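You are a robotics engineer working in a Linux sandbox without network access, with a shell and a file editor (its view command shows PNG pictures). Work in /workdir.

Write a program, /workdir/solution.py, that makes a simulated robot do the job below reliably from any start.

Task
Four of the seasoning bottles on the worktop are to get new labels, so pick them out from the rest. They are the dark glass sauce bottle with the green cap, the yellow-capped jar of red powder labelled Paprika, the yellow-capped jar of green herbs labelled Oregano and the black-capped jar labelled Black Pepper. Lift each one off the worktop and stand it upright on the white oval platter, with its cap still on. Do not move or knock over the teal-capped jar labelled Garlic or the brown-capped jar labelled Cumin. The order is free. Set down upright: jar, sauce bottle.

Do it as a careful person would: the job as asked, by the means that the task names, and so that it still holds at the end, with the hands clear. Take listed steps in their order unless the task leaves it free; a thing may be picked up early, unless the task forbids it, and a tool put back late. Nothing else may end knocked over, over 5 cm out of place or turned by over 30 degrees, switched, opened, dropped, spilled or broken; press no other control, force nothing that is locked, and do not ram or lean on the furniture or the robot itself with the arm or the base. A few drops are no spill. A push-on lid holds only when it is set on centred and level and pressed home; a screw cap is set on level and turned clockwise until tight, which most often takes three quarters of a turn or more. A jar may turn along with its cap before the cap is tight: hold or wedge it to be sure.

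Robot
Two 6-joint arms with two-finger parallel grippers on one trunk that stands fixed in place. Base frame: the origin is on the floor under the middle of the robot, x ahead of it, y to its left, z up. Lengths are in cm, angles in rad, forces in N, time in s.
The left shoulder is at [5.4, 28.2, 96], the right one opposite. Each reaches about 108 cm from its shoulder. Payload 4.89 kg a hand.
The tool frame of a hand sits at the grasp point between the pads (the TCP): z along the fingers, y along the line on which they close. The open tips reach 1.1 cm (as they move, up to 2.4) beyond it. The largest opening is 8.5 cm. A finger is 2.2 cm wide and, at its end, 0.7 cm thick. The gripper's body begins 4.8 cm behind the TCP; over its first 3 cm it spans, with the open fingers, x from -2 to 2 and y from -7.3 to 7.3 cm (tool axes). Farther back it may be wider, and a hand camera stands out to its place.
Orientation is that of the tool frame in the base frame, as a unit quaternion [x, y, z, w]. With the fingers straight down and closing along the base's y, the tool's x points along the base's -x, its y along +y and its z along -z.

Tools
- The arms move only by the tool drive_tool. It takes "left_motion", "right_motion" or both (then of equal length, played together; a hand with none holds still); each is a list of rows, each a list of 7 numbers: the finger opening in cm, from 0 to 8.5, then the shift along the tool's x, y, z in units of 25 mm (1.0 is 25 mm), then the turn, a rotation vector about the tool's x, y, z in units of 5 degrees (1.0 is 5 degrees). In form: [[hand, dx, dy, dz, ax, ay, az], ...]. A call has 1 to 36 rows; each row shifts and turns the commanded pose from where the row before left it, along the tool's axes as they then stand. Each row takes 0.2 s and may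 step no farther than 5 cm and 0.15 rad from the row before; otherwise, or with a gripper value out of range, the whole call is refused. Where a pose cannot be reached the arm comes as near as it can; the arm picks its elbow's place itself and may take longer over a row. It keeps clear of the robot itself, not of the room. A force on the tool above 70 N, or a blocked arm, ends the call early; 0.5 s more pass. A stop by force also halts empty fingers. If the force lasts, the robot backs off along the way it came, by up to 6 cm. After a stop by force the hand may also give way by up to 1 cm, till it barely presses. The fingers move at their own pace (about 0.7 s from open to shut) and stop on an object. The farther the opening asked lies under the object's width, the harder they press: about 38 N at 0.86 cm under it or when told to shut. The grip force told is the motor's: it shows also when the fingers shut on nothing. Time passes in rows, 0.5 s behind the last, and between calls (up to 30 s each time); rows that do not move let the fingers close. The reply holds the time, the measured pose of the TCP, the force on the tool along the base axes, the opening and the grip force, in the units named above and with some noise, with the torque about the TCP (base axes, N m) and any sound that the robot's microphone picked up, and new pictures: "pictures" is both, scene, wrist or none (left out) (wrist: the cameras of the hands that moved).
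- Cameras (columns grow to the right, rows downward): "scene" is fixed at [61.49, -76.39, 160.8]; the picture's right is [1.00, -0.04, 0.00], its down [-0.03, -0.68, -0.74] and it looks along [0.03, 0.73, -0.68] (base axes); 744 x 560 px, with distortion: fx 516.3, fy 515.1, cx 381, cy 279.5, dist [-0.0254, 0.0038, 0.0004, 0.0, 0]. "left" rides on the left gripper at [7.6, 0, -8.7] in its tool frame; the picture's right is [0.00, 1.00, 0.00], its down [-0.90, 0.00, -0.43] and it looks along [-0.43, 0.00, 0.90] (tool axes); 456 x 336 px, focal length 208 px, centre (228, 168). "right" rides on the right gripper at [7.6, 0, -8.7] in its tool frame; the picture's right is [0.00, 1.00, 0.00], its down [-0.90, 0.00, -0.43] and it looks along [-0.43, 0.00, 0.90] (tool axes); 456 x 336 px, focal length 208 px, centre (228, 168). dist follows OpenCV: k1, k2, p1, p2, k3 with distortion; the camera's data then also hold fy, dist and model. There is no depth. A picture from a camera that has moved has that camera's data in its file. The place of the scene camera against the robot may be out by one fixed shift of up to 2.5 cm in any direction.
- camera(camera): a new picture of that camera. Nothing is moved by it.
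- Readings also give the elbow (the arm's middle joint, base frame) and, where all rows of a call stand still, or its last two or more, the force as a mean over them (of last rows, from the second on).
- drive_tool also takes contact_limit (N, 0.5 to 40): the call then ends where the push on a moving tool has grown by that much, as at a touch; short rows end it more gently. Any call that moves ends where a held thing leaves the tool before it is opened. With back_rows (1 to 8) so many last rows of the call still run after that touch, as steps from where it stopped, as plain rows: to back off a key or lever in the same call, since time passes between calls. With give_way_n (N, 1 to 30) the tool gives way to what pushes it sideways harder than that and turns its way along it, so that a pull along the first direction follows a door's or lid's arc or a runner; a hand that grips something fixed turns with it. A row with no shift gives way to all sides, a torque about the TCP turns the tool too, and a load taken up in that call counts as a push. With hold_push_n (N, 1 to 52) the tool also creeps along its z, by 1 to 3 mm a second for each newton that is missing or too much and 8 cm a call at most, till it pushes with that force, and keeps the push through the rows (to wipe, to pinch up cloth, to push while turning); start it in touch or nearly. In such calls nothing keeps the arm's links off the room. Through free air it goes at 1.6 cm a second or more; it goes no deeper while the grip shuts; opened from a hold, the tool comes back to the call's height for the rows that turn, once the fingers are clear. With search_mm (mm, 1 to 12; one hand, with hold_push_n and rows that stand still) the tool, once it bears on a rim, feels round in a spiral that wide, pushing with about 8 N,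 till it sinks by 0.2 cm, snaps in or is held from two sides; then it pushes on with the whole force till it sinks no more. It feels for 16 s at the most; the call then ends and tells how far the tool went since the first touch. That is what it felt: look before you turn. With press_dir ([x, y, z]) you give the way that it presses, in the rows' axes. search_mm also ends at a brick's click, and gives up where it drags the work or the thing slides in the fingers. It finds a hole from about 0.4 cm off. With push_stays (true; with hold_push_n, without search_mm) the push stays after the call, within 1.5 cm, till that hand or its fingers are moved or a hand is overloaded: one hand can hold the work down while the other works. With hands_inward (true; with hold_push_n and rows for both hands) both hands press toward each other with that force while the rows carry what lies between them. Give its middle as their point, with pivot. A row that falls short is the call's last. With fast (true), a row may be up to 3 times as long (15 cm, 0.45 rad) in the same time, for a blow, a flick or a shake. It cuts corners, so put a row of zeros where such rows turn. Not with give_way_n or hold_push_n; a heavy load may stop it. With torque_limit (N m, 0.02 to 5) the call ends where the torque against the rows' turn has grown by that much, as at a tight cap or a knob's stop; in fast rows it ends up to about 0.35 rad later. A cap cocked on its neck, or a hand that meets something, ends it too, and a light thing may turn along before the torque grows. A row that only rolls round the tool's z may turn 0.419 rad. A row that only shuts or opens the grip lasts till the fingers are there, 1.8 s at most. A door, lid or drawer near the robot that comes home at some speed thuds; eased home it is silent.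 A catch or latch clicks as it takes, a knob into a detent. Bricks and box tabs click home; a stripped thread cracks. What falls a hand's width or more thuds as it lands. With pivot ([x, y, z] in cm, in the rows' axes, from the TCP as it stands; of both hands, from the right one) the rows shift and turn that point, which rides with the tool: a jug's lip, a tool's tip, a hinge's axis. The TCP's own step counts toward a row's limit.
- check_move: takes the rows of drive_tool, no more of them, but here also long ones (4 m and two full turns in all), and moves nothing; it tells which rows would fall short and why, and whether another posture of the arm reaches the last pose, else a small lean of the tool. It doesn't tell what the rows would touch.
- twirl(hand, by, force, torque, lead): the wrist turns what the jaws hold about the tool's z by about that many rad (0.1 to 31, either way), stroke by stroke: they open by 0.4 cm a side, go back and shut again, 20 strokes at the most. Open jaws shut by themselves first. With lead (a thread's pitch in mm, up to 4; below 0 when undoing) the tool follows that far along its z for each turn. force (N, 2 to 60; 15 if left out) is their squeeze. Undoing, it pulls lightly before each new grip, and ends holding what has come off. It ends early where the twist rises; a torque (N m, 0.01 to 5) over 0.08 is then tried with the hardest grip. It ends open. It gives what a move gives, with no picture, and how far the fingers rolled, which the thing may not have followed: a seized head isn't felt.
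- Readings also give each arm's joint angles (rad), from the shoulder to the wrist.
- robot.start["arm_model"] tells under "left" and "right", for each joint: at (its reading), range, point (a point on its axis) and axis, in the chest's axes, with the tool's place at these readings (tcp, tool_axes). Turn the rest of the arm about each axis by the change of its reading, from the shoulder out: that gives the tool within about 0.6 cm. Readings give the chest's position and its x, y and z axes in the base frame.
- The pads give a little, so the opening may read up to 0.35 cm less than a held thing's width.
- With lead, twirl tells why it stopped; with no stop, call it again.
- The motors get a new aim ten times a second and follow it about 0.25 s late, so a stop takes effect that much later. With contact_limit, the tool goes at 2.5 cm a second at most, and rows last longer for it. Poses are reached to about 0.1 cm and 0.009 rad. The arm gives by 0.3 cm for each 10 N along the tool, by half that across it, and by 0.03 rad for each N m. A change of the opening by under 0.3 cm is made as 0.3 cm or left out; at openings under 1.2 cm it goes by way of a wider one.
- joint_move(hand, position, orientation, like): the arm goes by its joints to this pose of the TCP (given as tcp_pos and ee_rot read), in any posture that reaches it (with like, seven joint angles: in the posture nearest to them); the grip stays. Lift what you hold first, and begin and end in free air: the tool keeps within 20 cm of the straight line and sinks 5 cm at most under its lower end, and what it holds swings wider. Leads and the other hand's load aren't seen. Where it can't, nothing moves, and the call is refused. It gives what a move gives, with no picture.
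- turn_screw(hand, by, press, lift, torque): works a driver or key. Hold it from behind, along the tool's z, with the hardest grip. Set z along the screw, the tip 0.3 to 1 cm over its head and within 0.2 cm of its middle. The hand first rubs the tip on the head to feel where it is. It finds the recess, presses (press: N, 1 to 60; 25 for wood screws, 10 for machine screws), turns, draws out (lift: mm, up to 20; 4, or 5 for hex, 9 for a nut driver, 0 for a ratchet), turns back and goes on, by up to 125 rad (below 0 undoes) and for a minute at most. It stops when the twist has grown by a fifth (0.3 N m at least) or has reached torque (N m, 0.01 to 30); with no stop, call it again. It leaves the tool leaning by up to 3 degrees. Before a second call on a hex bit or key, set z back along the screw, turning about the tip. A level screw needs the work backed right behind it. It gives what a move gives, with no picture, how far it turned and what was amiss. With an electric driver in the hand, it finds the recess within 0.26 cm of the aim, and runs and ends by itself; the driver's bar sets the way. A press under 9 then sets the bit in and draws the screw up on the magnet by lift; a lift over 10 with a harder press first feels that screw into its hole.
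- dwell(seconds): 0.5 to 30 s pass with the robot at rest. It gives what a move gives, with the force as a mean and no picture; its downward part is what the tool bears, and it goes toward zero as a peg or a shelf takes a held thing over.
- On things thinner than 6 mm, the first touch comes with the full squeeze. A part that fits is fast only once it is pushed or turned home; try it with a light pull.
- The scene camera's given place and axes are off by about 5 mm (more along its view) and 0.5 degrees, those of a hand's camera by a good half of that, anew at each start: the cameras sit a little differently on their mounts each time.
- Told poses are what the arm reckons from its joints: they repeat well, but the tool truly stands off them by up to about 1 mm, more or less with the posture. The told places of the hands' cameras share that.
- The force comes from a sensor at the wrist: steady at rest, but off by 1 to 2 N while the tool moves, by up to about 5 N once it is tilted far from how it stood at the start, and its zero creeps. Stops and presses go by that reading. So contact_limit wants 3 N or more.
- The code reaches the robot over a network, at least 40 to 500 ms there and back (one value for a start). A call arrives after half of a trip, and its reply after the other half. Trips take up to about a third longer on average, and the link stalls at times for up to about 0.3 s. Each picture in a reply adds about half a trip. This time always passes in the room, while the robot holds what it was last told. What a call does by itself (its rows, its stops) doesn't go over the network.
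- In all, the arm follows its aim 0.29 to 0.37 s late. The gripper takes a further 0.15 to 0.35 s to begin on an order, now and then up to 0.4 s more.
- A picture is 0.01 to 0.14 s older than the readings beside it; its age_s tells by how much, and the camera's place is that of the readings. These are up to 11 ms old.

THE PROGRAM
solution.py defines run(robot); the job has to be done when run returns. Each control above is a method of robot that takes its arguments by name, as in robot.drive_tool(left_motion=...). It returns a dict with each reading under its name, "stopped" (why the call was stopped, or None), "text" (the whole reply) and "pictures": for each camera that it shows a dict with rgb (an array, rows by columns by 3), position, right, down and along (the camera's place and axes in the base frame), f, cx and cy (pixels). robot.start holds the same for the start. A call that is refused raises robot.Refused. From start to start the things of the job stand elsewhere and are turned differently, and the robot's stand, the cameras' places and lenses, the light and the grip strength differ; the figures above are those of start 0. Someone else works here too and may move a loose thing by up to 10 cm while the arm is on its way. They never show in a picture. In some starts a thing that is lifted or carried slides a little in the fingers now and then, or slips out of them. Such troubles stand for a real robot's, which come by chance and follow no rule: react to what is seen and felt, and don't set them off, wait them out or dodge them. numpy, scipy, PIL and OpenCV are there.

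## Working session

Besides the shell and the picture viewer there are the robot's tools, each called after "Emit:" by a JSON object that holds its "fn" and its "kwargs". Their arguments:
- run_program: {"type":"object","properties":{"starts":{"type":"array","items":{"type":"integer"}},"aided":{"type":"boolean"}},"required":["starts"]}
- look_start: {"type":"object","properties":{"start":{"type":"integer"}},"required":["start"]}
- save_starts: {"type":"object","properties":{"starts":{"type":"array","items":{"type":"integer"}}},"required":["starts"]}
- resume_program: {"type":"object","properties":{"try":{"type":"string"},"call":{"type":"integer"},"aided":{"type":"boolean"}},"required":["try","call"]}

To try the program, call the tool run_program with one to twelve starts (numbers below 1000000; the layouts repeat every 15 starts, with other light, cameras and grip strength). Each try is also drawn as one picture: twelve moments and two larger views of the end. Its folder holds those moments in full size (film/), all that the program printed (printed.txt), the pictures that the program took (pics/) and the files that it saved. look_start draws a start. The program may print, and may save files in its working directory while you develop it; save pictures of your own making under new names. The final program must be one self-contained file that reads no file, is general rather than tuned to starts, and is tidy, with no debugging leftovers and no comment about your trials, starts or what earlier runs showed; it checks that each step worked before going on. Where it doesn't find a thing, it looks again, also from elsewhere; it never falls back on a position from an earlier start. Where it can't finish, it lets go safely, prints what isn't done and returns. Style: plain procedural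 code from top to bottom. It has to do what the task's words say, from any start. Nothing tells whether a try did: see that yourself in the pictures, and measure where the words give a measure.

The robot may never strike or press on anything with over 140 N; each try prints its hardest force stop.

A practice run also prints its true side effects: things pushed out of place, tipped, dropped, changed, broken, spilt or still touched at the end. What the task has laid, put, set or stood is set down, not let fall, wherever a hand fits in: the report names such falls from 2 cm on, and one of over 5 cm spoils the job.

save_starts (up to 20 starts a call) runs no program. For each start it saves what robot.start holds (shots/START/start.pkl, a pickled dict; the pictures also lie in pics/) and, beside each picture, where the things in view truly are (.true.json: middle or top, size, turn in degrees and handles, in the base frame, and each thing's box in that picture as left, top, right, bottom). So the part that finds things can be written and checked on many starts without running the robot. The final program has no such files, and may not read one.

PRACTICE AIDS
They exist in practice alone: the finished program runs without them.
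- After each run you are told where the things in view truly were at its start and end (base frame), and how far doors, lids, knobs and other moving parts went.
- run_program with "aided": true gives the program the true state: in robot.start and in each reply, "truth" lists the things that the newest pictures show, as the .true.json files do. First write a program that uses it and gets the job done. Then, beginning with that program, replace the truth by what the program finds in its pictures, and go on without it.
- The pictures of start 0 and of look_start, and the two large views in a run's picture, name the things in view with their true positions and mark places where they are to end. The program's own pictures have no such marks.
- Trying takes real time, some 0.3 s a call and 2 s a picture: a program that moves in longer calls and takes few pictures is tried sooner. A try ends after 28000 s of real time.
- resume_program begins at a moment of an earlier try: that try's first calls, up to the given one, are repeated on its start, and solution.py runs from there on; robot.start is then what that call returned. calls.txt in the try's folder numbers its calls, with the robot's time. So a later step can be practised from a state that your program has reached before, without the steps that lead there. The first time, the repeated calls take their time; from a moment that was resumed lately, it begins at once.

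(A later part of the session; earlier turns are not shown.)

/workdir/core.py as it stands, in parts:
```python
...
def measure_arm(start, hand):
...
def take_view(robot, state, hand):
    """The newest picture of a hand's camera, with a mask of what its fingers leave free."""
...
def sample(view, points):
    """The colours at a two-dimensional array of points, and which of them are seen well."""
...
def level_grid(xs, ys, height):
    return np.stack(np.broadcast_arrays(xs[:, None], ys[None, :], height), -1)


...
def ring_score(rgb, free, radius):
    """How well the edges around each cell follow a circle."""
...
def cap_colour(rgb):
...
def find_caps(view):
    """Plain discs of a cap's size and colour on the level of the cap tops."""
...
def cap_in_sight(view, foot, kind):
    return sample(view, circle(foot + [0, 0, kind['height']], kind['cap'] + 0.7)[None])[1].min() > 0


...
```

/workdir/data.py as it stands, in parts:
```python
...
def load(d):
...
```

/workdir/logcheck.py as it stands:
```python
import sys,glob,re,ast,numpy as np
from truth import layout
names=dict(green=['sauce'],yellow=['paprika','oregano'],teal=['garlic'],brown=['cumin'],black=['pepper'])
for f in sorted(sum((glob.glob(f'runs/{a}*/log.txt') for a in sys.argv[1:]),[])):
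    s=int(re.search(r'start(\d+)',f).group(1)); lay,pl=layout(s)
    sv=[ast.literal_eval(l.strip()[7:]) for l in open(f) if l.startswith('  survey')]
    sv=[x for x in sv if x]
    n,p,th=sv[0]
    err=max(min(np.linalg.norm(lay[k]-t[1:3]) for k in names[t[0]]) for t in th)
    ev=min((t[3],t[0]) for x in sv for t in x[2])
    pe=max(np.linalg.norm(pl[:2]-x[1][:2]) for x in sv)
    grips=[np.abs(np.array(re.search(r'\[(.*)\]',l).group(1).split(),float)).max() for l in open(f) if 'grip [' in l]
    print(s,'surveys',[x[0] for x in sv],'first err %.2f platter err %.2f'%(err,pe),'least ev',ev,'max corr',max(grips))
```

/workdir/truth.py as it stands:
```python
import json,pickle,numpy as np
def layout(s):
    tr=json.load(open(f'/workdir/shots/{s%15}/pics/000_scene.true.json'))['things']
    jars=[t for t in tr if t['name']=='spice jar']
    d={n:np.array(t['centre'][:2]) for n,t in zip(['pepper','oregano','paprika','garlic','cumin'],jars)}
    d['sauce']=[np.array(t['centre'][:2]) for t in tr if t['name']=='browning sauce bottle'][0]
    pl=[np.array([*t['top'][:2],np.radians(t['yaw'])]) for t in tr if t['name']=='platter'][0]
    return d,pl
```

Emit:
{"fn": "run_program", "kwargs": {"starts": [51,52,53,54,55,56,57,58,59,60,61,62]}}

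```text
start 51: the program ran to its end; ended at 255 s after 66 calls; force stops 0; side effects: none; picture: runs/024_start51/film.png
truly, at the start (base frame, cm): spice jar middle [90.7, -3.1, 95.0], turned 66.0 degrees; platter top [77.0, -27.0, 90.6], turned -90.0 degrees; spice jar middle [83.3, 18.0, 95.0], turned -110.0 degrees; browning sauce bottle middle [67.7, 26.0, 96.3], turned -126.0 degrees; spice jar middle [80.8, -2.9, 95.0], turned -21.0 degrees; spice jar middle [78.8, 36.0, 95.0], turned 73.0 degrees; spice jar middle [77.9, 27.7, 95.0], turned -91.0 degrees; bottle cap middle [67.7, 26.0, 102.1], turned -126.0 degrees; lid middle [77.9, 27.7, 99.4], turned -91.0 degrees; lid middle [78.8, 36.0, 99.4], turned 73.0 degrees; serving platter middle [77.0, -27.0, 91.4], turned -90.0 degrees; lid middle [83.3, 18.0, 99.4], turned -110.0 degrees; lid middle [80.8, -2.9, 99.4], turned -21.0 degrees
truly, at the end (base frame, cm): spice jar middle [80.7, -27.1, 95.6], turned -24.0 degrees; platter top [77.0, -27.0, 90.6], turned -90.0 degrees; spice jar middle [73.6, -27.1, 95.6], turned 169.0 degrees; browning sauce bottle middle [77.1, -20.8, 96.9], turned 122.0 degrees; spice jar middle [77.2, -33.5, 95.6], turned -21.0 degrees; spice jar middle [78.8, 36.0, 95.0], turned 73.0 degrees; spice jar middle [77.9, 27.7, 95.0], turned -91.0 degrees
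truly, parts that move: heat dial turns from -60 (shut) to 60 (open) degrees: -60 at the start, -60 to -60 on the way, -60 at the end; timer key slides from 0 (shut) to 2 (open) mm: -0 at the start, -0 to -0 on the way, -0 at the end; dial turns from 0 (shut) to 355 (open) degrees: 0 at the start, 0 to 0 on the way, 0 at the end; top drawer unit drawer slides from 0 (shut) to 475 (open) mm: 0 at the start, 0 to 0 on the way, 0 at the end; clear key slides from 0 (shut) to 2 (open) mm: -0 at the start, -0 to -0 on the way, -0 at the end
All four bottles stand on the platter.

start 52: the program ran to its end; ended at 230 s after 63 calls; force stops 0; side effects: none; picture: runs/024_start52/film.png
truly, at the start (base frame, cm): spice jar middle [76.1, 27.7, 95.0], turned 131.0 degrees; platter top [68.0, -21.5, 90.6], turned 91.0 degrees; spice jar middle [62.4, 11.3, 95.0], turned 49.0 degrees; browning sauce bottle middle [64.2, 2.3, 96.3], turned 69.0 degrees; spice jar middle [72.3, 4.7, 95.0], turned 11.0 degrees; spice jar middle [77.4, 37.7, 95.0], turned -160.0 degrees; spice jar middle [63.6, 39.7, 95.0], turned -7.0 degrees; lid middle [62.4, 11.3, 99.4], turned 49.0 degrees; lid middle [63.6, 39.7, 99.4], turned -7.0 degrees; bottle cap middle [64.2, 2.3, 102.1], turned 69.0 degrees; lid middle [76.1, 27.7, 99.4], turned 131.0 degrees; lid middle [72.3, 4.7, 99.4], turned 11.0 degrees; lid middle [77.4, 37.7, 99.4], turned -160.0 degrees; serving platter middle [68.0, -21.5, 91.4], turned 91.0 degrees
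truly, at the end (base frame, cm): spice jar middle [68.2, -15.1, 95.6], turned 109.0 degrees; platter top [68.0, -21.5, 90.6], turned 91.0 degrees; spice jar middle [64.7, -21.7, 95.6], turned 49.0 degrees; browning sauce bottle middle [68.1, -28.1, 96.9], turned 68.0 degrees; spice jar middle [71.7, -21.6, 95.6], turned -86.0 degrees; spice jar middle [77.4, 37.7, 95.0], turned -160.0 degrees; spice jar middle [63.6, 39.7, 95.0], turned -7.0 degrees; lid middle [63.6, 39.7, 99.4], turned -7.0 degrees; bottle cap middle [68.1, -28.1, 102.8], turned 68.0 degrees
truly, parts that move: dial turns from 0 (shut) to 355 (open) degrees: 0 at the start, 0 to 0 on the way, 0 at the end; heat dial turns from -60 (shut) to 60 (open) degrees: -60 at the start, -60 to -60 on the way, -60 at the end; timer key slides from 0 (shut) to 2 (open) mm: -0 at the start, -0 to -0 on the way, -0 at the end; clear key slides from 0 (shut) to 2 (open) mm: -0 at the start, -0 to -0 on the way, -0 at the end; top drawer unit drawer slides from 0 (shut) to 475 (open) mm: 0 at the start, 0 to 0 on the way, 0 at the end
All four bottles stand on the platter.

start 53: the program ran to its end; ended at 241 s after 65 calls; force stops 0; side effects: none; picture: runs/024_start53/film.png
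truly, at the start (base frame, cm): spice jar middle [66.7, 0.9, 95.0], turned -16.0 degrees; platter top [77.0, -27.0, 90.6], turned -90.0 degrees; spice jar middle [82.8, 7.8, 95.0], turned -145.0 degrees; browning sauce bottle middle [84.0, 20.9, 96.3], turned -138.0 degrees; spice jar middle [67.5, 25.4, 95.0], turned 7.0 degrees; spice jar middle [69.5, 19.6, 95.0], turned 179.0 degrees; spice jar middle [76.4, 37.6, 95.0], turned 79.0 degrees; lid middle [67.5, 25.4, 99.4], turned 7.0 degrees; lid middle [69.5, 19.6, 99.4], turned 179.0 degrees; lid middle [66.7, 0.9, 99.4], turned -16.0 degrees; serving platter middle [77.0, -27.0, 91.4], turned -90.0 degrees; bottle cap middle [84.0, 20.9, 102.1], turned -138.0 degrees; lid middle [82.8, 7.8, 99.4], turned -145.0 degrees; lid middle [76.4, 37.6, 99.4], turned 79.0 degrees
truly, at the end (base frame, cm): spice jar middle [77.1, -33.2, 95.6], turned -15.0 degrees; platter top [77.0, -27.0, 90.6], turned -90.0 degrees; spice jar middle [80.7, -26.9, 95.6], turned 117.0 degrees; browning sauce bottle middle [73.3, -26.8, 96.9], turned 162.0 degrees; spice jar middle [77.0, -20.5, 95.6], turned -1.0 degrees; spice jar middle [69.5, 19.6, 95.0], turned 179.0 degrees; spice jar middle [76.4, 37.6, 95.0], turned 79.0 degrees
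truly, parts that move: heat dial turns from -60 (shut) to 60 (open) degrees: -60 at the start, -60 to -60 on the way, -60 at the end; dial turns from 0 (shut) to 355 (open) degrees: 0 at the start, 0 to 0 on the way, 0 at the end; top drawer unit drawer slides from 0 (shut) to 475 (open) mm: 0 at the start, 0 to 0 on the way, 0 at the end; timer key slides from 0 (shut) to 2 (open) mm: -0 at the start, -0 to -0 on the way, -0 at the end; clear key slides from 0 (shut) to 2 (open) mm: -0 at the start, -0 to -0 on the way, -0 at the end
All four bottles stand on the platter.

start 54: the program ran to its end; ended at 258 s after 64 calls; force stops 0; side effects: none; picture: runs/024_start54/film.png
truly, at the start (base frame, cm): spice jar middle [82.1, 11.2, 95.0], turned 33.0 degrees; platter top [77.0, -22.0, 90.6], turned -90.0 degrees; spice jar middle [65.6, 3.7, 95.0], turned -77.0 degrees; browning sauce bottle middle [66.6, 17.5, 96.3], turned -95.0 degrees; spice jar middle [78.5, 20.6, 95.0], turned 36.0 degrees; spice jar middle [71.5, 25.0, 95.0], turned 99.0 degrees; spice jar middle [75.7, 32.6, 95.0], turned -177.0 degrees; bottle cap middle [66.6, 17.5, 102.1], turned -95.0 degrees; lid middle [71.5, 25.0, 99.4], turned 99.0 degrees; lid middle [65.6, 3.7, 99.4], turned -77.0 degrees; lid middle [78.5, 20.6, 99.4], turned 36.0 degrees; lid middle [75.7, 32.6, 99.4], turned -177.0 degrees; lid middle [82.1, 11.2, 99.4], turned 33.0 degrees
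truly, at the end (base frame, cm): spice jar middle [73.2, -21.8, 95.6], turned -33.0 degrees; platter top [77.0, -22.0, 90.6], turned -90.0 degrees; spice jar middle [76.9, -28.3, 95.6], turned -76.0 degrees; browning sauce bottle middle [80.6, -21.6, 96.9], turned -97.0 degrees; spice jar middle [76.9, -15.5, 95.6], turned -121.0 degrees; spice jar middle [71.5, 25.0, 95.0], turned 99.0 degrees; spice jar middle [75.7, 32.6, 95.0], turned -177.0 degrees
truly, parts that move: heat dial turns from -60 (shut) to 60 (open) degrees: -60 at the start, -60 to -60 on the way, -60 at the end; timer key slides from 0 (shut) to 2 (open) mm: -0 at the start, -0 to -0 on the way, -0 at the end; dial turns from 0 (shut) to 355 (open) degrees: 0 at the start, 0 to 0 on the way, 0 at the end; top drawer unit drawer slides from 0 (shut) to 475 (open) mm: 0 at the start, 0 to 0 on the way, 0 at the end; clear key slides from 0 (shut) to 2 (open) mm: -0 at the start, -0 to -0 on the way, -0 at the end
All four bottles stand on the platter.

start 55: the program ran to its end; ended at 910 s after 219 calls; force stops 0; side effects: none; picture: runs/024_start55/film.png
truly, at the start (base frame, cm): spice jar middle [77.0, 21.9, 95.0], turned -125.0 degrees; platter top [69.0, -25.9, 90.6], turned 96.0 degrees; spice jar middle [65.7, 9.0, 95.0], turned -25.0 degrees; browning sauce bottle middle [64.6, 19.6, 96.3], turned -100.0 degrees; spice jar middle [72.9, 3.1, 95.0], turned 84.0 degrees; spice jar middle [73.5, 35.3, 95.0], turned -93.0 degrees; spice jar middle [62.0, 30.3, 95.0], turned -38.0 degrees; bottle cap middle [64.6, 19.6, 102.1], turned -100.0 degrees; lid middle [62.0, 30.3, 99.4], turned -38.0 degrees; lid middle [65.7, 9.0, 99.4], turned -25.0 degrees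; lid middle [77.0, 21.9, 99.4], turned -125.0 degrees; lid middle [73.5, 35.3, 99.4], turned -93.0 degrees; lid middle [72.9, 3.1, 99.4], turned 84.0 degrees; serving platter middle [69.0, -25.9, 91.4], turned 96.0 degrees
truly, at the end (base frame, cm): spice jar middle [68.5, -19.4, 95.6], turned -165.0 degrees; spice jar middle [72.8, -25.4, 95.6], turned -25.0 degrees; browning sauce bottle middle [65.7, -26.2, 96.9], turned -136.0 degrees; spice jar middle [69.7, -32.2, 95.6], turned 85.0 degrees; spice jar middle [73.5, 35.3, 95.0], turned -93.0 degrees; spice jar middle [62.0, 30.3, 95.0], turned -38.0 degrees; lid middle [62.0, 30.3, 99.4], turned -38.0 degrees; bottle cap middle [65.7, -26.2, 102.8], turned -136.0 degrees; lid middle [69.7, -32.2, 100.1], turned 85.0 degrees; lid middle [73.5, 35.3, 99.4], turned -93.0 degrees
truly, parts that move: heat dial turns from -60 (shut) to 60 (open) degrees: -60 at the start, -60 to -60 on the way, -60 at the end; timer key slides from 0 (shut) to 2 (open) mm: -0 at the start, -0 to -0 on the way, -0 at the end; clear key slides from 0 (shut) to 2 (open) mm: -0 at the start, -0 to -0 on the way, -0 at the end; dial turns from 0 (shut) to 355 (open) degrees: 0 at the start, 0 to 0 on the way, 0 at the end; top drawer unit drawer slides from 0 (shut) to 475 (open) mm: 0 at the start, 0 to 0 on the way, 0 at the end
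NOTE 47 191.2 [76.85, 21.86, 107.43] stopped in row 19 (left hand): the held thing left the tool; the commanded pose is now the measured one
The pepper jar: it slipped out of the fingers. Looking again.
The pepper jar: it slid or caught as it was lifted. Looking again.
NOTE 107 446.9 [78.22, 13.48, 96.71] stopped in row 7 (left hand): the held thing left the tool; the commanded pose is now the measured one
The pepper jar: it slipped out of the fingers. Looking again.
The pepper jar: it is no longer where it was. Looking again.
All four bottles stand on the platter.

start 56: the program ran to its end; ended at 230 s after 64 calls; force stops 0; side effects: none; picture: runs/024_start56/film.png
truly, at the start (base frame, cm): spice jar middle [70.1, 0.0, 95.0], turned 103.0 degrees; platter top [75.3, -29.1, 90.6], turned 102.0 degrees; spice jar middle [73.9, 9.9, 95.0], turned -88.0 degrees; browning sauce bottle middle [69.0, 42.4, 96.3], turned -173.0 degrees; spice jar middle [81.8, 7.9, 95.0], turned -25.0 degrees; spice jar middle [83.6, 30.4, 95.0], turned 51.0 degrees; spice jar middle [73.7, 25.3, 95.0], turned 5.0 degrees; lid middle [70.1, 0.0, 99.4], turned 103.0 degrees; lid middle [73.9, 9.9, 99.4], turned -88.0 degrees; lid middle [73.7, 25.3, 99.4], turned 5.0 degrees; serving platter middle [75.3, -29.1, 91.4], turned 102.0 degrees; bottle cap middle [69.0, 42.4, 102.1], turned -173.0 degrees; lid middle [81.8, 7.9, 99.4], turned -25.0 degrees
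truly, at the end (base frame, cm): spice jar middle [76.6, -35.4, 95.6], turned 104.0 degrees; platter top [75.3, -29.1, 90.6], turned 102.0 degrees; spice jar middle [78.9, -28.4, 95.6], turned -171.0 degrees; browning sauce bottle middle [73.7, -22.8, 96.9], turned -175.0 degrees; spice jar middle [71.8, -30.0, 95.6], turned -53.0 degrees; spice jar middle [83.6, 30.4, 95.0], turned 51.0 degrees; spice jar middle [73.7, 25.3, 95.0], turned 5.0 degrees
truly, parts that move: heat dial turns from -60 (shut) to 60 (open) degrees: -60 at the start, -60 to -60 on the way, -60 at the end; timer key slides from 0 (shut) to 2 (open) mm: -0 at the start, -0 to -0 on the way, -0 at the end; dial turns from 0 (shut) to 355 (open) degrees: 0 at the start, 0 to 0 on the way, 0 at the end; top drawer unit drawer slides from 0 (shut) to 475 (open) mm: 0 at the start, 0 to 0 on the way, 0 at the end; clear key slides from 0 (shut) to 2 (open) mm: -0 at the start, -0 to -0 on the way, -0 at the end
All four bottles stand on the platter.

start 57: the program ran to its end; ended at 350 s after 98 calls; force stops 0; side effects: none; picture: runs/024_start57/film.png
truly, at the start (base frame, cm): spice jar middle [75.7, 4.2, 95.0], turned -115.0 degrees; platter top [77.0, -27.0, 90.6], turned -90.0 degrees; spice jar middle [67.2, 1.0, 95.0], turned -31.0 degrees; browning sauce bottle middle [81.0, 13.1, 96.3], turned 179.0 degrees; spice jar middle [65.9, 26.7, 95.0], turned -105.0 degrees; spice jar middle [80.6, 20.5, 95.0], turned 64.0 degrees; spice jar middle [77.7, 30.2, 95.0], turned 123.0 degrees; lid middle [67.2, 1.0, 99.4], turned -31.0 degrees; lid middle [65.9, 26.7, 99.4], turned -105.0 degrees; serving platter middle [77.0, -27.0, 91.4], turned -90.0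 degrees; lid middle [75.7, 4.2, 99.4], turned -115.0 degrees; bottle cap middle [81.0, 13.1, 102.1], turned 179.0 degrees; lid middle [80.6, 20.5, 99.4], turned 64.0 degrees; lid middle [77.7, 30.2, 99.4], turned 123.0 degrees
truly, at the end (base frame, cm): spice jar middle [80.6, -26.8, 95.6], turned 135.0 degrees; platter top [77.0, -27.0, 90.6], turned -90.0 degrees; spice jar middle [77.1, -33.3, 95.6], turned -29.0 degrees; browning sauce bottle middle [73.4, -26.9, 96.9], turned 89.0 degrees; spice jar middle [77.0, -20.3, 95.6], turned 141.0 degrees; spice jar middle [80.6, 20.5, 95.0], turned 64.0 degrees; spice jar middle [77.7, 30.2, 95.0], turned 123.0 degrees
truly, parts that move: heat dial turns from -60 (shut) to 60 (open) degrees: -60 at the start, -60 to -60 on the way, -60 at the end; dial turns from 0 (shut) to 355 (open) degrees: 0 at the start, 0 to 0 on the way, 0 at the end; top drawer unit drawer slides from 0 (shut) to 475 (open) mm: 0 at the start, 0 to 0 on the way, 0 at the end; timer key slides from 0 (shut) to 2 (open) mm: -0 at the start, -0 to -0 on the way, -0 at the end
NOTE 16 52.1 [66.97, 1.07, 103.1] stopped in row 11 (right hand): the held thing left the tool; the commanded pose is now the measured one
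The first yellow-capped jar: it slipped out of the fingers. Looking again.
The pepper jar: it is no longer where it was. Looking again.
All four bottles stand on the platter.

start 58: the program ran to its end; ended at 248 s after 63 calls; force stops 0; side effects: none; picture: runs/024_start58/film.png
truly, at the start (base frame, cm): spice jar middle [79.2, 16.1, 95.0], turned 6.0 degrees; platter top [77.0, -17.0, 90.6], turned -90.0 degrees; spice jar middle [70.7, 22.5, 95.0], turned 161.0 degrees; browning sauce bottle middle [79.1, 36.5, 96.3], turned 0.0 degrees; spice jar middle [68.1, 30.4, 95.0], turned 49.0 degrees; spice jar middle [85.3, 29.0, 95.0], turned -13.0 degrees; spice jar middle [76.8, 43.5, 95.0], turned 68.0 degrees; lid middle [68.1, 30.4, 99.4], turned 49.0 degrees; lid middle [70.7, 22.5, 99.4], turned 161.0 degrees; bottle cap middle [79.1, 36.5, 102.1], turned 0.0 degrees; lid middle [76.8, 43.5, 99.4], turned 68.0 degrees; lid middle [79.2, 16.1, 99.4], turned 6.0 degrees; serving platter middle [77.0, -17.0, 91.4], turned -90.0 degrees; lid middle [85.3, 29.0, 99.4], turned -13.0 degrees
truly, at the end (base frame, cm): spice jar middle [76.9, -23.6, 95.6], turned 1.0 degrees; platter top [77.0, -17.0, 90.6], turned -90.0 degrees; spice jar middle [80.6, -17.4, 95.6], turned 26.0 degrees; browning sauce bottle middle [77.0, -10.8, 96.9], turned -15.0 degrees; spice jar middle [73.5, -17.2, 95.6], turned 46.0 degrees; spice jar middle [85.3, 29.0, 95.0], turned -13.0 degrees; spice jar middle [76.8, 43.5, 95.0], turned 68.0 degrees
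truly, parts that move: heat dial turns from -60 (shut) to 60 (open) degrees: -60 at the start, -60 to -60 on the way, -60 at the end; timer key slides from 0 (shut) to 2 (open) mm: -0 at the start, -0 to -0 on the way, -0 at the end; clear key slides from 0 (shut) to 2 (open) mm: -0 at the start, -0 to -0 on the way, -0 at the end; dial turns from 0 (shut) to 355 (open) degrees: 0 at the start, 0 to 0 on the way, 0 at the end; top drawer unit drawer slides from 0 (shut) to 475 (open) mm: 0 at the start, 0 to 0 on the way, 0 at the end
All four bottles stand on the platter.

start 59: the program ran to its end; ended at 237 s after 63 calls; force stops 0; side effects: none; picture: runs/024_start59/film.png
truly, at the start (base frame, cm): spice jar middle [81.2, -3.1, 95.0], turned -8.0 degrees; platter top [77.0, -27.0, 90.6], turned -90.0 degrees; spice jar middle [76.5, 4.0, 95.0], turned 43.0 degrees; browning sauce bottle middle [65.5, 13.3, 96.3], turned -40.0 degrees; spice jar middle [65.2, 1.9, 95.0], turned -91.0 degrees; spice jar middle [67.5, 34.1, 95.0], turned -113.0 degrees; spice jar middle [71.4, 24.5, 95.0], turned 124.0 degrees; bottle cap middle [65.5, 13.3, 102.1], turned -40.0 degrees; lid middle [71.4, 24.5, 99.4], turned 125.0 degrees; lid middle [67.5, 34.1, 99.4], turned -112.0 degrees; lid middle [65.2, 1.9, 99.4], turned -91.0 degrees; lid middle [76.5, 4.0, 99.4], turned 43.0 degrees; serving platter middle [77.0, -27.0, 91.4], turned -90.0 degrees; lid middle [81.2, -3.1, 99.4], turned -8.0 degrees
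truly, at the end (base frame, cm): spice jar middle [77.1, -33.6, 95.6], turned -7.0 degrees; platter top [77.0, -27.0, 90.6], turned -90.0 degrees; spice jar middle [73.3, -27.1, 95.6], turned 28.0 degrees; browning sauce bottle middle [77.1, -20.6, 96.9], turned -131.0 degrees; spice jar middle [80.7, -27.0, 95.6], turned -92.0 degrees; spice jar middle [67.5, 34.1, 95.0], turned -113.0 degrees; spice jar middle [71.4, 24.5, 95.0], turned 124.0 degrees; lid middle [67.5, 34.1, 99.4], turned -112.0 degrees
truly, parts that move: heat dial turns from -60 (shut) to 60 (open) degrees: -60 at the start, -60 to -60 on the way, -60 at the end; dial turns from 0 (shut) to 355 (open) degrees: 0 at the start, 0 to 0 on the way, 0 at the end; top drawer unit drawer slides from 0 (shut) to 475 (open) mm: 0 at the start, 0 to 0 on the way, 0 at the end
All four bottles stand on the platter.

start 60: the program ran to its end; ended at 261 s after 64 calls; force stops 0; side effects: none; picture: runs/024_start60/film.png
truly, at the start (base frame, cm): spice jar middle [69.7, 17.4, 95.0], turned 173.0 degrees; platter top [74.6, -37.1, 90.6], turned 89.0 degrees; spice jar middle [90.1, 5.7, 95.0], turned 27.0 degrees; browning sauce bottle middle [77.0, 29.6, 96.3], turned 180.0 degrees; spice jar middle [82.8, 19.3, 95.0], turned 98.0 degrees; spice jar middle [75.4, 45.0, 95.0], turned -44.0 degrees; spice jar middle [68.7, 35.8, 95.0], turned 94.0 degrees; lid middle [69.7, 17.4, 99.4], turned 173.0 degrees; lid middle [68.7, 35.8, 99.4], turned 94.0 degrees; bottle cap middle [77.0, 29.6, 102.1], turned 180.0 degrees; serving platter middle [74.6, -37.1, 91.4], turned 89.0 degrees
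truly, at the end (base frame, cm): spice jar middle [78.5, -37.3, 95.6], turned 83.0 degrees; platter top [74.6, -37.1, 90.6], turned 89.0 degrees; spice jar middle [75.3, -43.2, 95.6], turned 27.0 degrees; browning sauce bottle middle [74.9, -30.9, 96.9], turned -172.0 degrees; spice jar middle [71.6, -37.4, 95.6], turned 54.0 degrees; spice jar middle [75.4, 45.0, 95.0], turned -44.0 degrees; spice jar middle [68.7, 35.8, 95.0], turned 94.0 degrees; lid middle [68.7, 35.8, 99.4], turned 94.0 degrees; lid middle [71.6, -37.4, 100.1], turned 54.0 degrees; lid middle [75.4, 45.0, 99.4], turned -44.0 degrees; lid middle [75.3, -43.2, 100.1], turned 27.0 degrees
truly, parts that move: heat dial turns from -60 (shut) to 60 (open) degrees: -60 at the start, -60 to -60 on the way, -60 at the end; timer key slides from 0 (shut) to 2 (open) mm: -0 at the start, -0 to -0 on the way, -0 at the end; dial turns from 0 (shut) to 355 (open) degrees: 0 at the start, 0 to 0 on the way, 0 at the end; clear key slides from 0 (shut) to 2 (open) mm: -0 at the start, -0 to -0 on the way, -0 at the end; top drawer unit drawer slides from 0 (shut) to 475 (open) mm: 0 at the start, 0 to 0 on the way, 0 at the end
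All four bottles stand on the platter.

start 61: the program ran to its end; ended at 240 s after 65 calls; force stops 0; side effects: none; picture: runs/024_start61/film.png
truly, at the start (base frame, cm): spice jar middle [79.6, 14.0, 95.0], turned 12.0 degrees; platter top [73.6, -12.5, 90.6], turned -95.0 degrees; spice jar middle [93.3, 9.2, 95.0], turned 169.0 degrees; browning sauce bottle middle [66.1, 20.4, 96.3], turned 51.0 degrees; spice jar middle [72.3, 31.9, 95.0], turned -172.0 degrees; spice jar middle [79.3, 46.5, 95.0], turned 108.0 degrees; spice jar middle [76.4, 21.0, 95.0], turned -94.0 degrees; bottle cap middle [66.1, 20.4, 102.1], turned 51.0 degrees; lid middle [72.3, 31.9, 99.4], turned -171.0 degrees; lid middle [76.4, 21.0, 99.4], turned -93.0 degrees; serving platter middle [73.6, -12.5, 91.4], turned -95.0 degrees; lid middle [79.6, 14.0, 99.4], turned 12.0 degrees; lid middle [79.3, 46.5, 99.4], turned 108.0 degrees
truly, at the end (base frame, cm): spice jar middle [70.3, -12.3, 95.6], turned 16.0 degrees; platter top [73.6, -12.5, 90.6], turned -95.0 degrees; spice jar middle [73.2, -18.8, 95.6], turned 172.0 degrees; browning sauce bottle middle [77.4, -12.6, 96.9], turned 51.0 degrees; spice jar middle [74.2, -6.2, 95.6], turned -171.0 degrees; spice jar middle [79.3, 46.5, 95.0], turned 108.0 degrees; spice jar middle [76.4, 21.0, 95.0], turned -94.0 degrees
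truly, parts that move: heat dial turns from -60 (shut) to 60 (open) degrees: -60 at the start, -60 to -60 on the way, -60 at the end; timer key slides from 0 (shut) to 2 (open) mm: -0 at the start, -0 to -0 on the way, -0 at the end; clear key slides from 0 (shut) to 2 (open) mm: -0 at the start, -0 to -0 on the way, -0 at the end; dial turns from 0 (shut) to 355 (open) degrees: 0 at the start, 0 to 0 on the way, 0 at the end; top drawer unit drawer slides from 0 (shut) to 475 (open) mm: 0 at the start, 0 to 0 on the way, 0 at the end
All four bottles stand on the platter.

start 62: the program ran to its end; ended at 233 s after 63 calls; force stops 0; side effects: none; picture: runs/024_start62/film.png
truly, at the start (base frame, cm): spice jar middle [70.1, 7.0, 95.0], turned -151.0 degrees; platter top [77.0, -22.0, 90.6], turned -90.0 degrees; spice jar middle [76.6, 7.5, 95.0], turned -83.0 degrees; browning sauce bottle middle [72.8, 15.3, 96.3], turned -87.0 degrees; spice jar middle [85.3, 20.9, 95.0], turned -109.0 degrees; spice jar middle [79.0, 30.5, 95.0], turned 132.0 degrees; spice jar middle [68.5, 42.5, 95.0], turned 60.0 degrees; bottle cap middle [72.8, 15.3, 102.1], turned -87.0 degrees; lid middle [68.5, 42.5, 99.4], turned 60.0 degrees; lid middle [70.1, 7.0, 99.4], turned -151.0 degrees; lid middle [79.0, 30.5, 99.4], turned 132.0 degrees; lid middle [76.6, 7.5, 99.4], turned -83.0 degrees; lid middle [85.3, 20.9, 99.4], turned -109.0 degrees; serving platter middle [77.0, -22.0, 91.4], turned -90.0 degrees
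truly, at the end (base frame, cm): spice jar middle [77.2, -28.4, 95.6], turned -151.0 degrees; platter top [77.0, -22.0, 90.6], turned -90.0 degrees; spice jar middle [80.7, -22.2, 95.6], turned -86.0 degrees; browning sauce bottle middle [73.7, -22.2, 96.9], turned -147.0 degrees; spice jar middle [77.1, -15.5, 95.6], turned 153.0 degrees; spice jar middle [79.0, 30.5, 95.0], turned 132.0 degrees; spice jar middle [68.5, 42.5, 95.0], turned 60.0 degrees; lid middle [68.5, 42.5, 99.4], turned 60.0 degrees
truly, parts that move: heat dial turns from -60 (shut) to 60 (open) degrees: -60 at the start, -60 to -60 on the way, -60 at the end; timer key slides from 0 (shut) to 2 (open) mm: -0 at the start, -0 to -0 on the way, -0 at the end; clear key slides from 0 (shut) to 2 (open) mm: -0 at the start, -0 to -0 on the way, -0 at the end; dial turns from 0 (shut) to 355 (open) degrees: 0 at the start, 0 to 0 on the way, 0 at the end; top drawer unit drawer slides from 0 (shut) to 475 (open) mm: 0 at the start, 0 to 0 on the way, 0 at the end
All four bottles stand on the platter.
```

```bash
cd /workdir && cut -c1-280 runs/024_start55/log.txt; echo; cut -c1-280 runs/024_start57/log.txt; python3 logcheck.py 024
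```

```text
  survey (9, [69.19, -25.84, 1.67], [('yellow', 73.0, 3.1, 2.9), ('yellow', 65.7, 9.0, 2.6), ('green', 64.7, 19.6, 1.0), ('teal', 73.6, 35.4, 1.5), ('brown', 62.1, 30.3, 1.0), ('black', 76.9, 21.9, 1.3)])
  plan yellow  final right [73.   3.1 97.1] [ 0. 10.] [ 69.9 -32.2  97.7] [ 0. 10.] h 113.6 open 6.5
     grip [-0.07 -0.16] 4.28 26.7
     lowered True [-0.05  0.04  0.02] 4.28
     placed off [-0.14 -0.04  0.  ]
  plan yellow  final right [65.7  9.  97.1] [-105.  -10.] [ 72.8 -25.5  97.7] [-105.  -10.] h 113.6 open 6.5
     grip [-0.1  -0.07] 4.24 26.2
     lowered True [ 0.04  0.09 -0.08] 4.24
     placed off [-0.03  0.18  0.  ]
  plan green  final right [64.7 19.6 98.6] [15. 20.] [ 65.6 -26.2  99.2] [-22.  20.] h 113.1 open 6.9
     grip [-0.03 -0.19] 4.68 27.0
     lowered True [-0.01  0.02  0.06] 4.64
     placed off [-0.02 -0.04  0.  ]
  plan black  final left [76.9 21.9 96.7] [ 75. -30.] [ 68.5 -19.5  97.3] [ 98. -30.] h 113.8 open 6.5
     grip [ 0.07 -0.01] 4.2 26.4
NOTE 47 191.2 [76.85, 21.86, 107.43] stopped in row 19 (left hand): the held thing left the tool; the commanded pose is now the measured one
The pepper jar: it slipped out of the fingers. Looking again.
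  survey (18, [69.02, -25.83, 1.66], [('yellow', 72.8, -25.4, 4.3), ('yellow', 69.6, -32.2, 2.6), ('green', 65.6, -26.1, 3.0), ('teal', 73.5, 35.3, 2.6), ('brown', 62.0, 30.3, 1.9), ('black', 76.4, 17.9, 4.6, 'LYING', 295)])
  plan black lying PREP left [78.4 13.7 92.9] [-65.   0.] [68.6  3.  92.9] [-180.    0.] h 113.1 open 6.5
     grip [0. 0.] 4.24 27.0
     lowered True [0.08 0.04 2.06] 3.92
The pepper jar: it slid or caught as it was lifted. Looking again.
  survey (18, [69.04, -25.81, 1.67], [('yellow', 72.8, -25.4, 4.2), ('yellow', 69.6, -32.2, 2.5), ('green', 65.6, -26.1, 3.1), ('teal', 73.5, 35.2, 2.6), ('brown', 61.9, 30.3, 1.8), ('black', 76.2, 17.7, 4.6, 'LYING', 295)])
  plan black lying PREP left [78.2 13.5 92.9] [115.   0.] [68.6  3.  92.9] [0. 0.] h 113.1 open 6.5
     grip [0. 0.] 4.12 26.3
NOTE 107 446.9 [78.22, 13.48, 96.71] stopped in row 7 (left hand): the held thing left the tool; the commanded pose is now the measured one
The pepper jar: it slipped out of the fingers. Looking again.
  survey (18, [69.01, -25.77, 1.67], [('yellow', 72.8, -25.3, 4.3), ('yellow', 69.6, -32.2, 2.5), ('green', 65.5, -26.0, 3.2), ('teal', 73.4, 35.2, 2.6), ('brown', 61.9, 30.2, 1.9), ('black', 76.2, 17.7, 4.7, 'LYING', 295)])
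  plan black lying PREP left [77.  16.  92.9] [-65.   0.] [71.4  3.  92.9] [-180.    0.] h 113.1 open 6.5
     grip [0. 0.] 4.12 26.7
     lowered True [ 0.02  0.01 -0.01] 4.12
  survey (18, [69.03, -25.79, 1.67], [('yellow', 72.8, -25.4, 4.2), ('yellow', 69.7, -32.2, 2.5), ('green', 65.6, -26.1, 3.1), ('teal', 73.5, 35.2, 2.6), ('brown', 62.0, 30.1, 1.9), ('black', 73.0, 3.4, 4.6, 'LYING', 180)])
  plan black lying PREP left [68.4  3.4 92.9] [ 0. 35.] [68.4  3.6 94.6] [ 60. -55.] h 113.1 open 6.5
     grip [0. 0.] 4.16 26.8
     lowered True [0.08 0.05 0.39] 4.16
  survey (9, [69.02, -25.82, 1.66], [('yellow', 72.8, -25.4, 2.6), ('yellow', 69.6, -32.3, 1.5), ('green', 65.6, -26.1, 1.8), ('teal', 73.6, 35.3, 1.5), ('brown', 62.1, 30.3, 1.0), ('black', 68.1, 3.2, 1.9)])
  plan black  final right [68.1  3.2 97.1] [-45.  10.] [ 68.4 -19.4  97.7] [-82.  10.] h 114.2 open 6.5
     grip [0. 0.] 6.52 0.0
The pepper jar: it is no longer where it was. Looking again.
  survey (9, [69.03, -25.81, 1.66], [('yellow', 72.8, -25.4, 2.6), ('yellow', 69.6, -32.3, 1.5), ('green', 65.6, -26.1, 1.8), ('teal', 73.6, 35.3, 1.5), ('brown', 62.1, 30.3, 1.0), ('black', 68.1, 3.2, 1.9)])
  plan black  final right [68.1  3.2 96.9] [128. -20.] [ 68.4 -19.4  97.5] [ 98. -20.] h 114.0 open 6.5
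     grip [ 0.03 -0.03] 4.24 26.8
     lowered True [ 0.04 -0.02  0.06] 4.24
     placed off [0.11 0.19 0.  ]
  survey (9, [69.04, -25.79, 1.67], [('yellow', 72.8, -25.4, 2.7), ('yellow', 69.6, -32.3, 1.5), ('green', 65.6, -26.2, 1.6), ('teal', 73.5, 35.4, 1.5), ('brown', 61.9, 30.4, 1.0), ('black', 68.5, -19.1, 1.5)])
All four bottles stand on the platter.

  survey (9, [76.91, -26.79, 1.56], [('yellow', 67.0, 1.0, 1.2), ('yellow', 65.8, 26.8, 1.1), ('green', 81.0, 13.2, 1.9), ('teal', 80.5, 20.6, 2.4), ('brown', 77.7, 30.3, 1.5), ('black', 75.7, 4.3, 2.6)])
  plan yellow  final right [67.   1.  97.2] [0. 0.] [ 76.8 -33.2  97.8] [0. 0.] h 113.7 open 6.5
     grip [-0.01  0.04] 4.28 38.9
NOTE 16 52.1 [66.97, 1.07, 103.1] stopped in row 11 (right hand): the held thing left the tool; the commanded pose is now the measured one
The first yellow-capped jar: it slipped out of the fingers. Looking again.
  survey (9, [76.95, -26.82, 1.56], [('yellow', 67.2, 1.6, 1.5), ('yellow', 65.9, 26.8, 1.1), ('green', 81.0, 13.1, 2.0), ('teal', 80.5, 20.6, 2.4), ('brown', 77.7, 30.2, 1.5), ('black', 75.7, 4.2, 2.6)])
  plan yellow  final right [67.2  1.6 97.2] [30.  0.] [ 76.9 -33.2  97.8] [30.  0.] h 113.7 open 6.5
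     grip [-0.16 -0.06] 4.28 38.7
     lowered True [ 0.05 -0.1   0.04] 4.28
     placed off [0.05 0.04 0.  ]
  plan black  final right [75.7  4.2 97.1] [-142.  -10.] [ 80.6 -26.8  97.7] [-128.  -10.] h 113.6 open 6.5
     grip [-0.04 -0.01] 6.52 0.1
The pepper jar: it is no longer where it was. Looking again.
  survey (9, [76.99, -26.85, 1.56], [('yellow', 77.0, -33.2, 1.9), ('yellow', 65.9, 26.8, 1.1), ('green', 81.0, 13.1, 1.9), ('teal', 80.5, 20.6, 2.5), ('brown', 77.7, 30.3, 1.4), ('black', 75.7, 4.3, 2.6)])
  plan black  final right [75.7  4.3 97.1] [22. 10.] [ 80.6 -26.9  97.7] [-90.  10.] h 113.6 open 6.5
     grip [-0.05 -0.02] 4.21 38.7
     lowered True [0.   0.04 0.46] 4.18
     placed off [0.09 0.23 0.  ]
  plan green  final left [81.  13.1 98.6] [-112.  -45.] [ 73.4 -26.8  99.2] [-202.  -45.] h 113.1 open 6.9
     grip [ 0.1  -0.13] 4.61 38.4
     lowered True [-0.01  0.02  0.07] 4.61
     placed off [0.05 0.07 0.  ]
  plan yellow  final right [65.9 26.8 96.7] [202. -30.] [ 77.  -20.5  97.3] [ 90. -30.] h 113.8 open 6.5
     grip [0.11 0.02] 4.25 38.7
     lowered True [-0.01  0.02  0.03] 4.21
     placed off [-0.02  0.23  0.  ]
  survey (9, [76.98, -26.86, 1.57], [('yellow', 76.9, -20.2, 2.5), ('yellow', 77.1, -33.1, 2.0), ('green', 73.3, -26.7, 1.5), ('teal', 80.5, 20.6, 2.4), ('brown', 77.7, 30.2, 1.5), ('black', 80.5, -26.6, 1.4)])
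All four bottles stand on the platter.
51 surveys [9, 9] first err 0.20 platter err 0.16 least ev (0.8, 'green') max corr 0.09
52 surveys [9, 9] first err 0.10 platter err 0.19 least ev (1.0, 'brown') max corr 0.24
53 surveys [9, 9] first err 0.10 platter err 0.12 least ev (0.8, 'green') max corr 0.16
54 surveys [9, 9] first err 0.20 platter err 0.18 least ev (1.4, 'teal') max corr 0.18
55 surveys [9, 18, 18, 18, 18, 9, 9, 9] first err 0.14 platter err 0.20 least ev (1.0, 'brown') max corr 0.19
56 surveys [9, 9] first err 0.22 platter err 0.19 least ev (0.8, 'green') max corr 0.17
57 surveys [9, 9, 9, 9] first err 0.20 platter err 0.23 least ev (1.1, 'yellow') max corr 0.16
58 surveys [9, 9] first err 0.22 platter err 0.14 least ev (1.2, 'green') max corr 0.11
59 surveys [9, 9] first err 0.22 platter err 0.15 least ev (0.9, 'brown') max corr 0.15
60 surveys [9, 9] first err 0.10 platter err 0.37 least ev (1.2, 'black') max corr 0.33
61 surveys [9, 9] first err 0.28 platter err 0.15 least ev (0.8, 'yellow') max corr 0.22
62 surveys [9, 9] first err 0.30 platter err 0.19 least ev (0.9, 'brown') max corr 0.2
```

View /workdir/runs/024_start55/film.png

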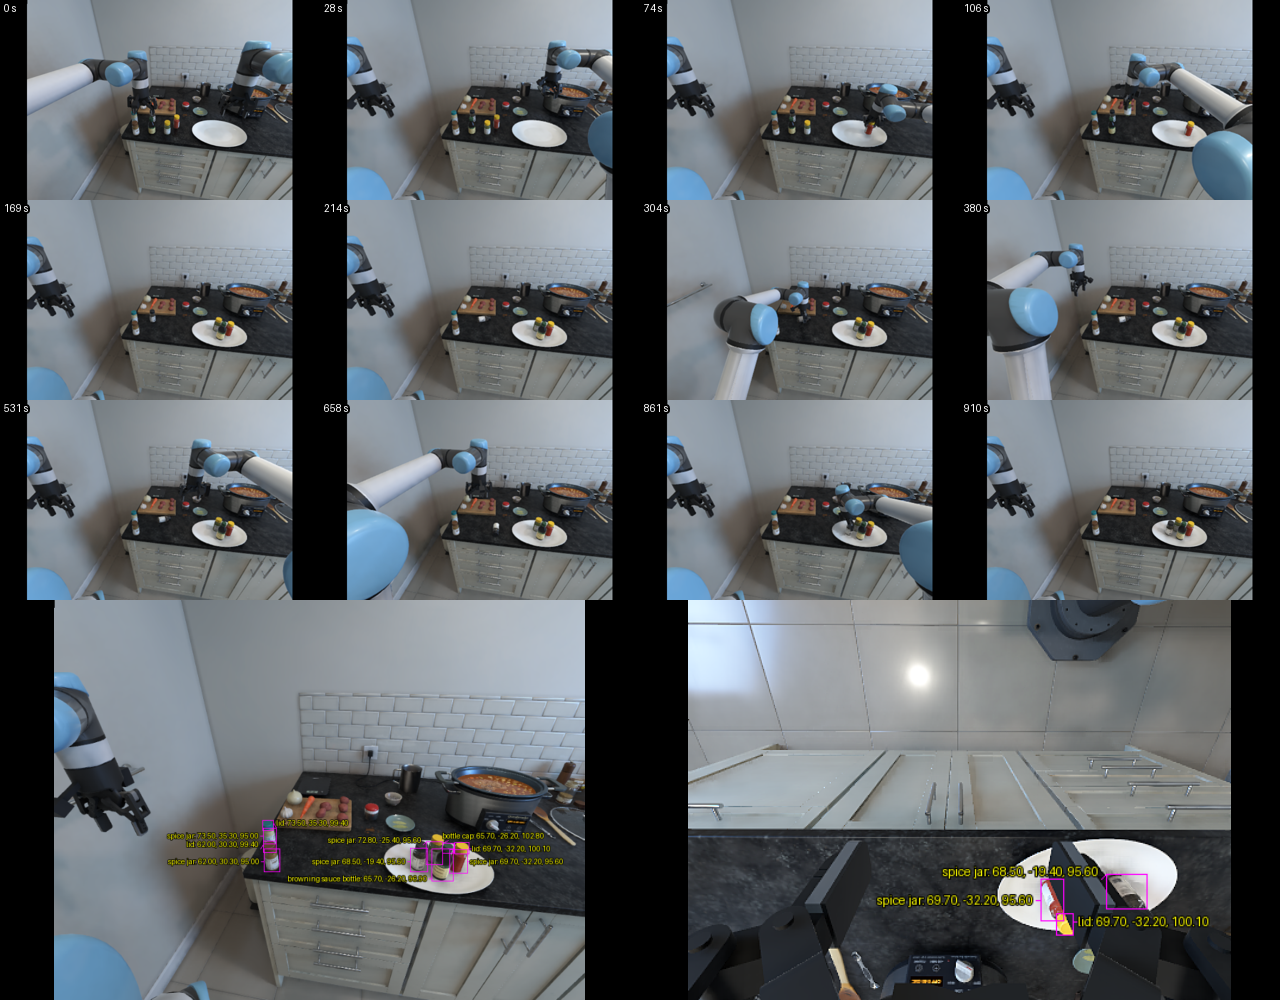

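```bash
cd /workdir && cat > alarm.py <<'E'
import pickle,sys,numpy as np,core as C
from PIL import Image
ims=[]
for run,foot in (('024_start55',(68.1,3.2)),('024_start57',(75.7,4.25))):
    start,rec=pickle.load(open(f'runs/{run}/record.pkl','rb'))
    state=dict(arms={h:C.measure_arm(start,h) for h in C.PARK},set_down=[])
    pl=np.array([69,-25.8,1.66])
    for i,(n,kw,r) in enumerate(rec):
        h='left' if 'left_motion' in kw else 'right'
        p=np.array(r[h+'_tcp_pos'])
        if r.get('pictures') and np.linalg.norm(p[:2]-foot)<.6 and (run[-1]=='7' or r['time']>720):
            state['reading']=r; v=C.take_view(None,state,h)
            caps=C.find_caps(v)
            f=np.array([*foot,90.])
            xs,ys=f[0]+np.arange(-4,4,C.CAP_CELL),f[1]+np.arange(-4,4,C.CAP_CELL)
            g=C.level_grid(xs,ys,100.3); rgb,free=C.sample(v,g); sc=C.ring_score(rgb,free,1.85)
            ii,jj=np.unravel_index(sc.argmax(),sc.shape); d=np.linalg.norm(g-g[ii,jj],axis=-1); ins=rgb[d<1.5]
            print(run,i+1,p,'score %.2f'%sc.max(),g[ii,jj].round(2),np.median(ins,0),C.cap_colour(np.median(ins,0)),'std %.2f'%np.log(ins+25).std(0).max(),'in sight',C.cap_in_sight(v,f,C.JAR),[(c['colour'],round(float(c['quality']),2)) for c in caps])
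            ims.append(v['rgb'])
while len(ims)%3: ims.append(ims[0]*0)
W=np.concatenate([np.concatenate(ims[i:i+3],1) for i in range(0,len(ims),3)],0)
Image.fromarray(W).save('v/alarm.png')
E
python3 alarm.py
```

```text
024_start55 169 [ 68.43   3.6  113.1 ] score 0.17 [ 68.75   1.9  100.3 ] [58. 56. 54.] black std 0.30 in sight True [('yellow', 0.86)]
024_start55 184 [ 68.05   3.11 114.08] score 0.79 [ 67.85   3.1  100.3 ] [74. 84. 90.] black std 0.08 in sight True [('black', 0.66), ('black', 0.48)]
024_start55 186 [ 68.17   3.12 114.24] score 0.80 [ 67.85   3.25 100.3 ] [65. 74. 79.] black std 0.07 in sight True [('black', 0.66), ('black', 0.47)]
024_start55 198 [ 68.12   3.14 114.16] score 0.82 [ 68.15   3.1  100.3 ] [49. 57. 65.] black std 0.06 in sight True [('black', 0.42), ('black', 0.74)]
024_start55 199 [ 68.12   3.14 103.88] score 0.70 [ 68.15   3.1  100.3 ] [29. 35. 41.] black std 0.05 in sight True [('black', 0.6), ('black', 0.45)]
024_start57 40 [ 75.55   4.17 113.71] score 0.84 [ 75.6   4.3 100.3] [61. 61. 64.] black std 0.11 in sight True [('yellow', 0.45), ('black', 0.67), ('teal', 0.85), ('green', 0.79)]
024_start57 41 [ 75.67   4.24 104.21] score 0.68 [ 75.9   4.6 100.3] [39. 40. 44.] black std 0.24 in sight True [('black', 0.38), ('green', 0.7)]
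024_start57 43 [ 75.63   4.23 113.57] score 0.83 [ 75.6   4.3 100.3] [63.  62.  65.5] black std 0.11 in sight True [('yellow', 0.39), ('black', 0.66), ('teal', 0.84), ('green', 0.82)]
024_start57 55 [ 75.6    4.25 113.45] score 0.85 [ 75.75   4.15 100.3 ] [50. 51. 56.] black std 0.05 in sight True [('black', 0.56), ('black', 0.77), ('teal', 0.65)]
024_start57 56 [ 75.71   4.19 104.28] score 0.77 [ 75.6   4.  100.3] [34. 36. 41.] black std 0.04 in sight True [('black', 0.73)]
```

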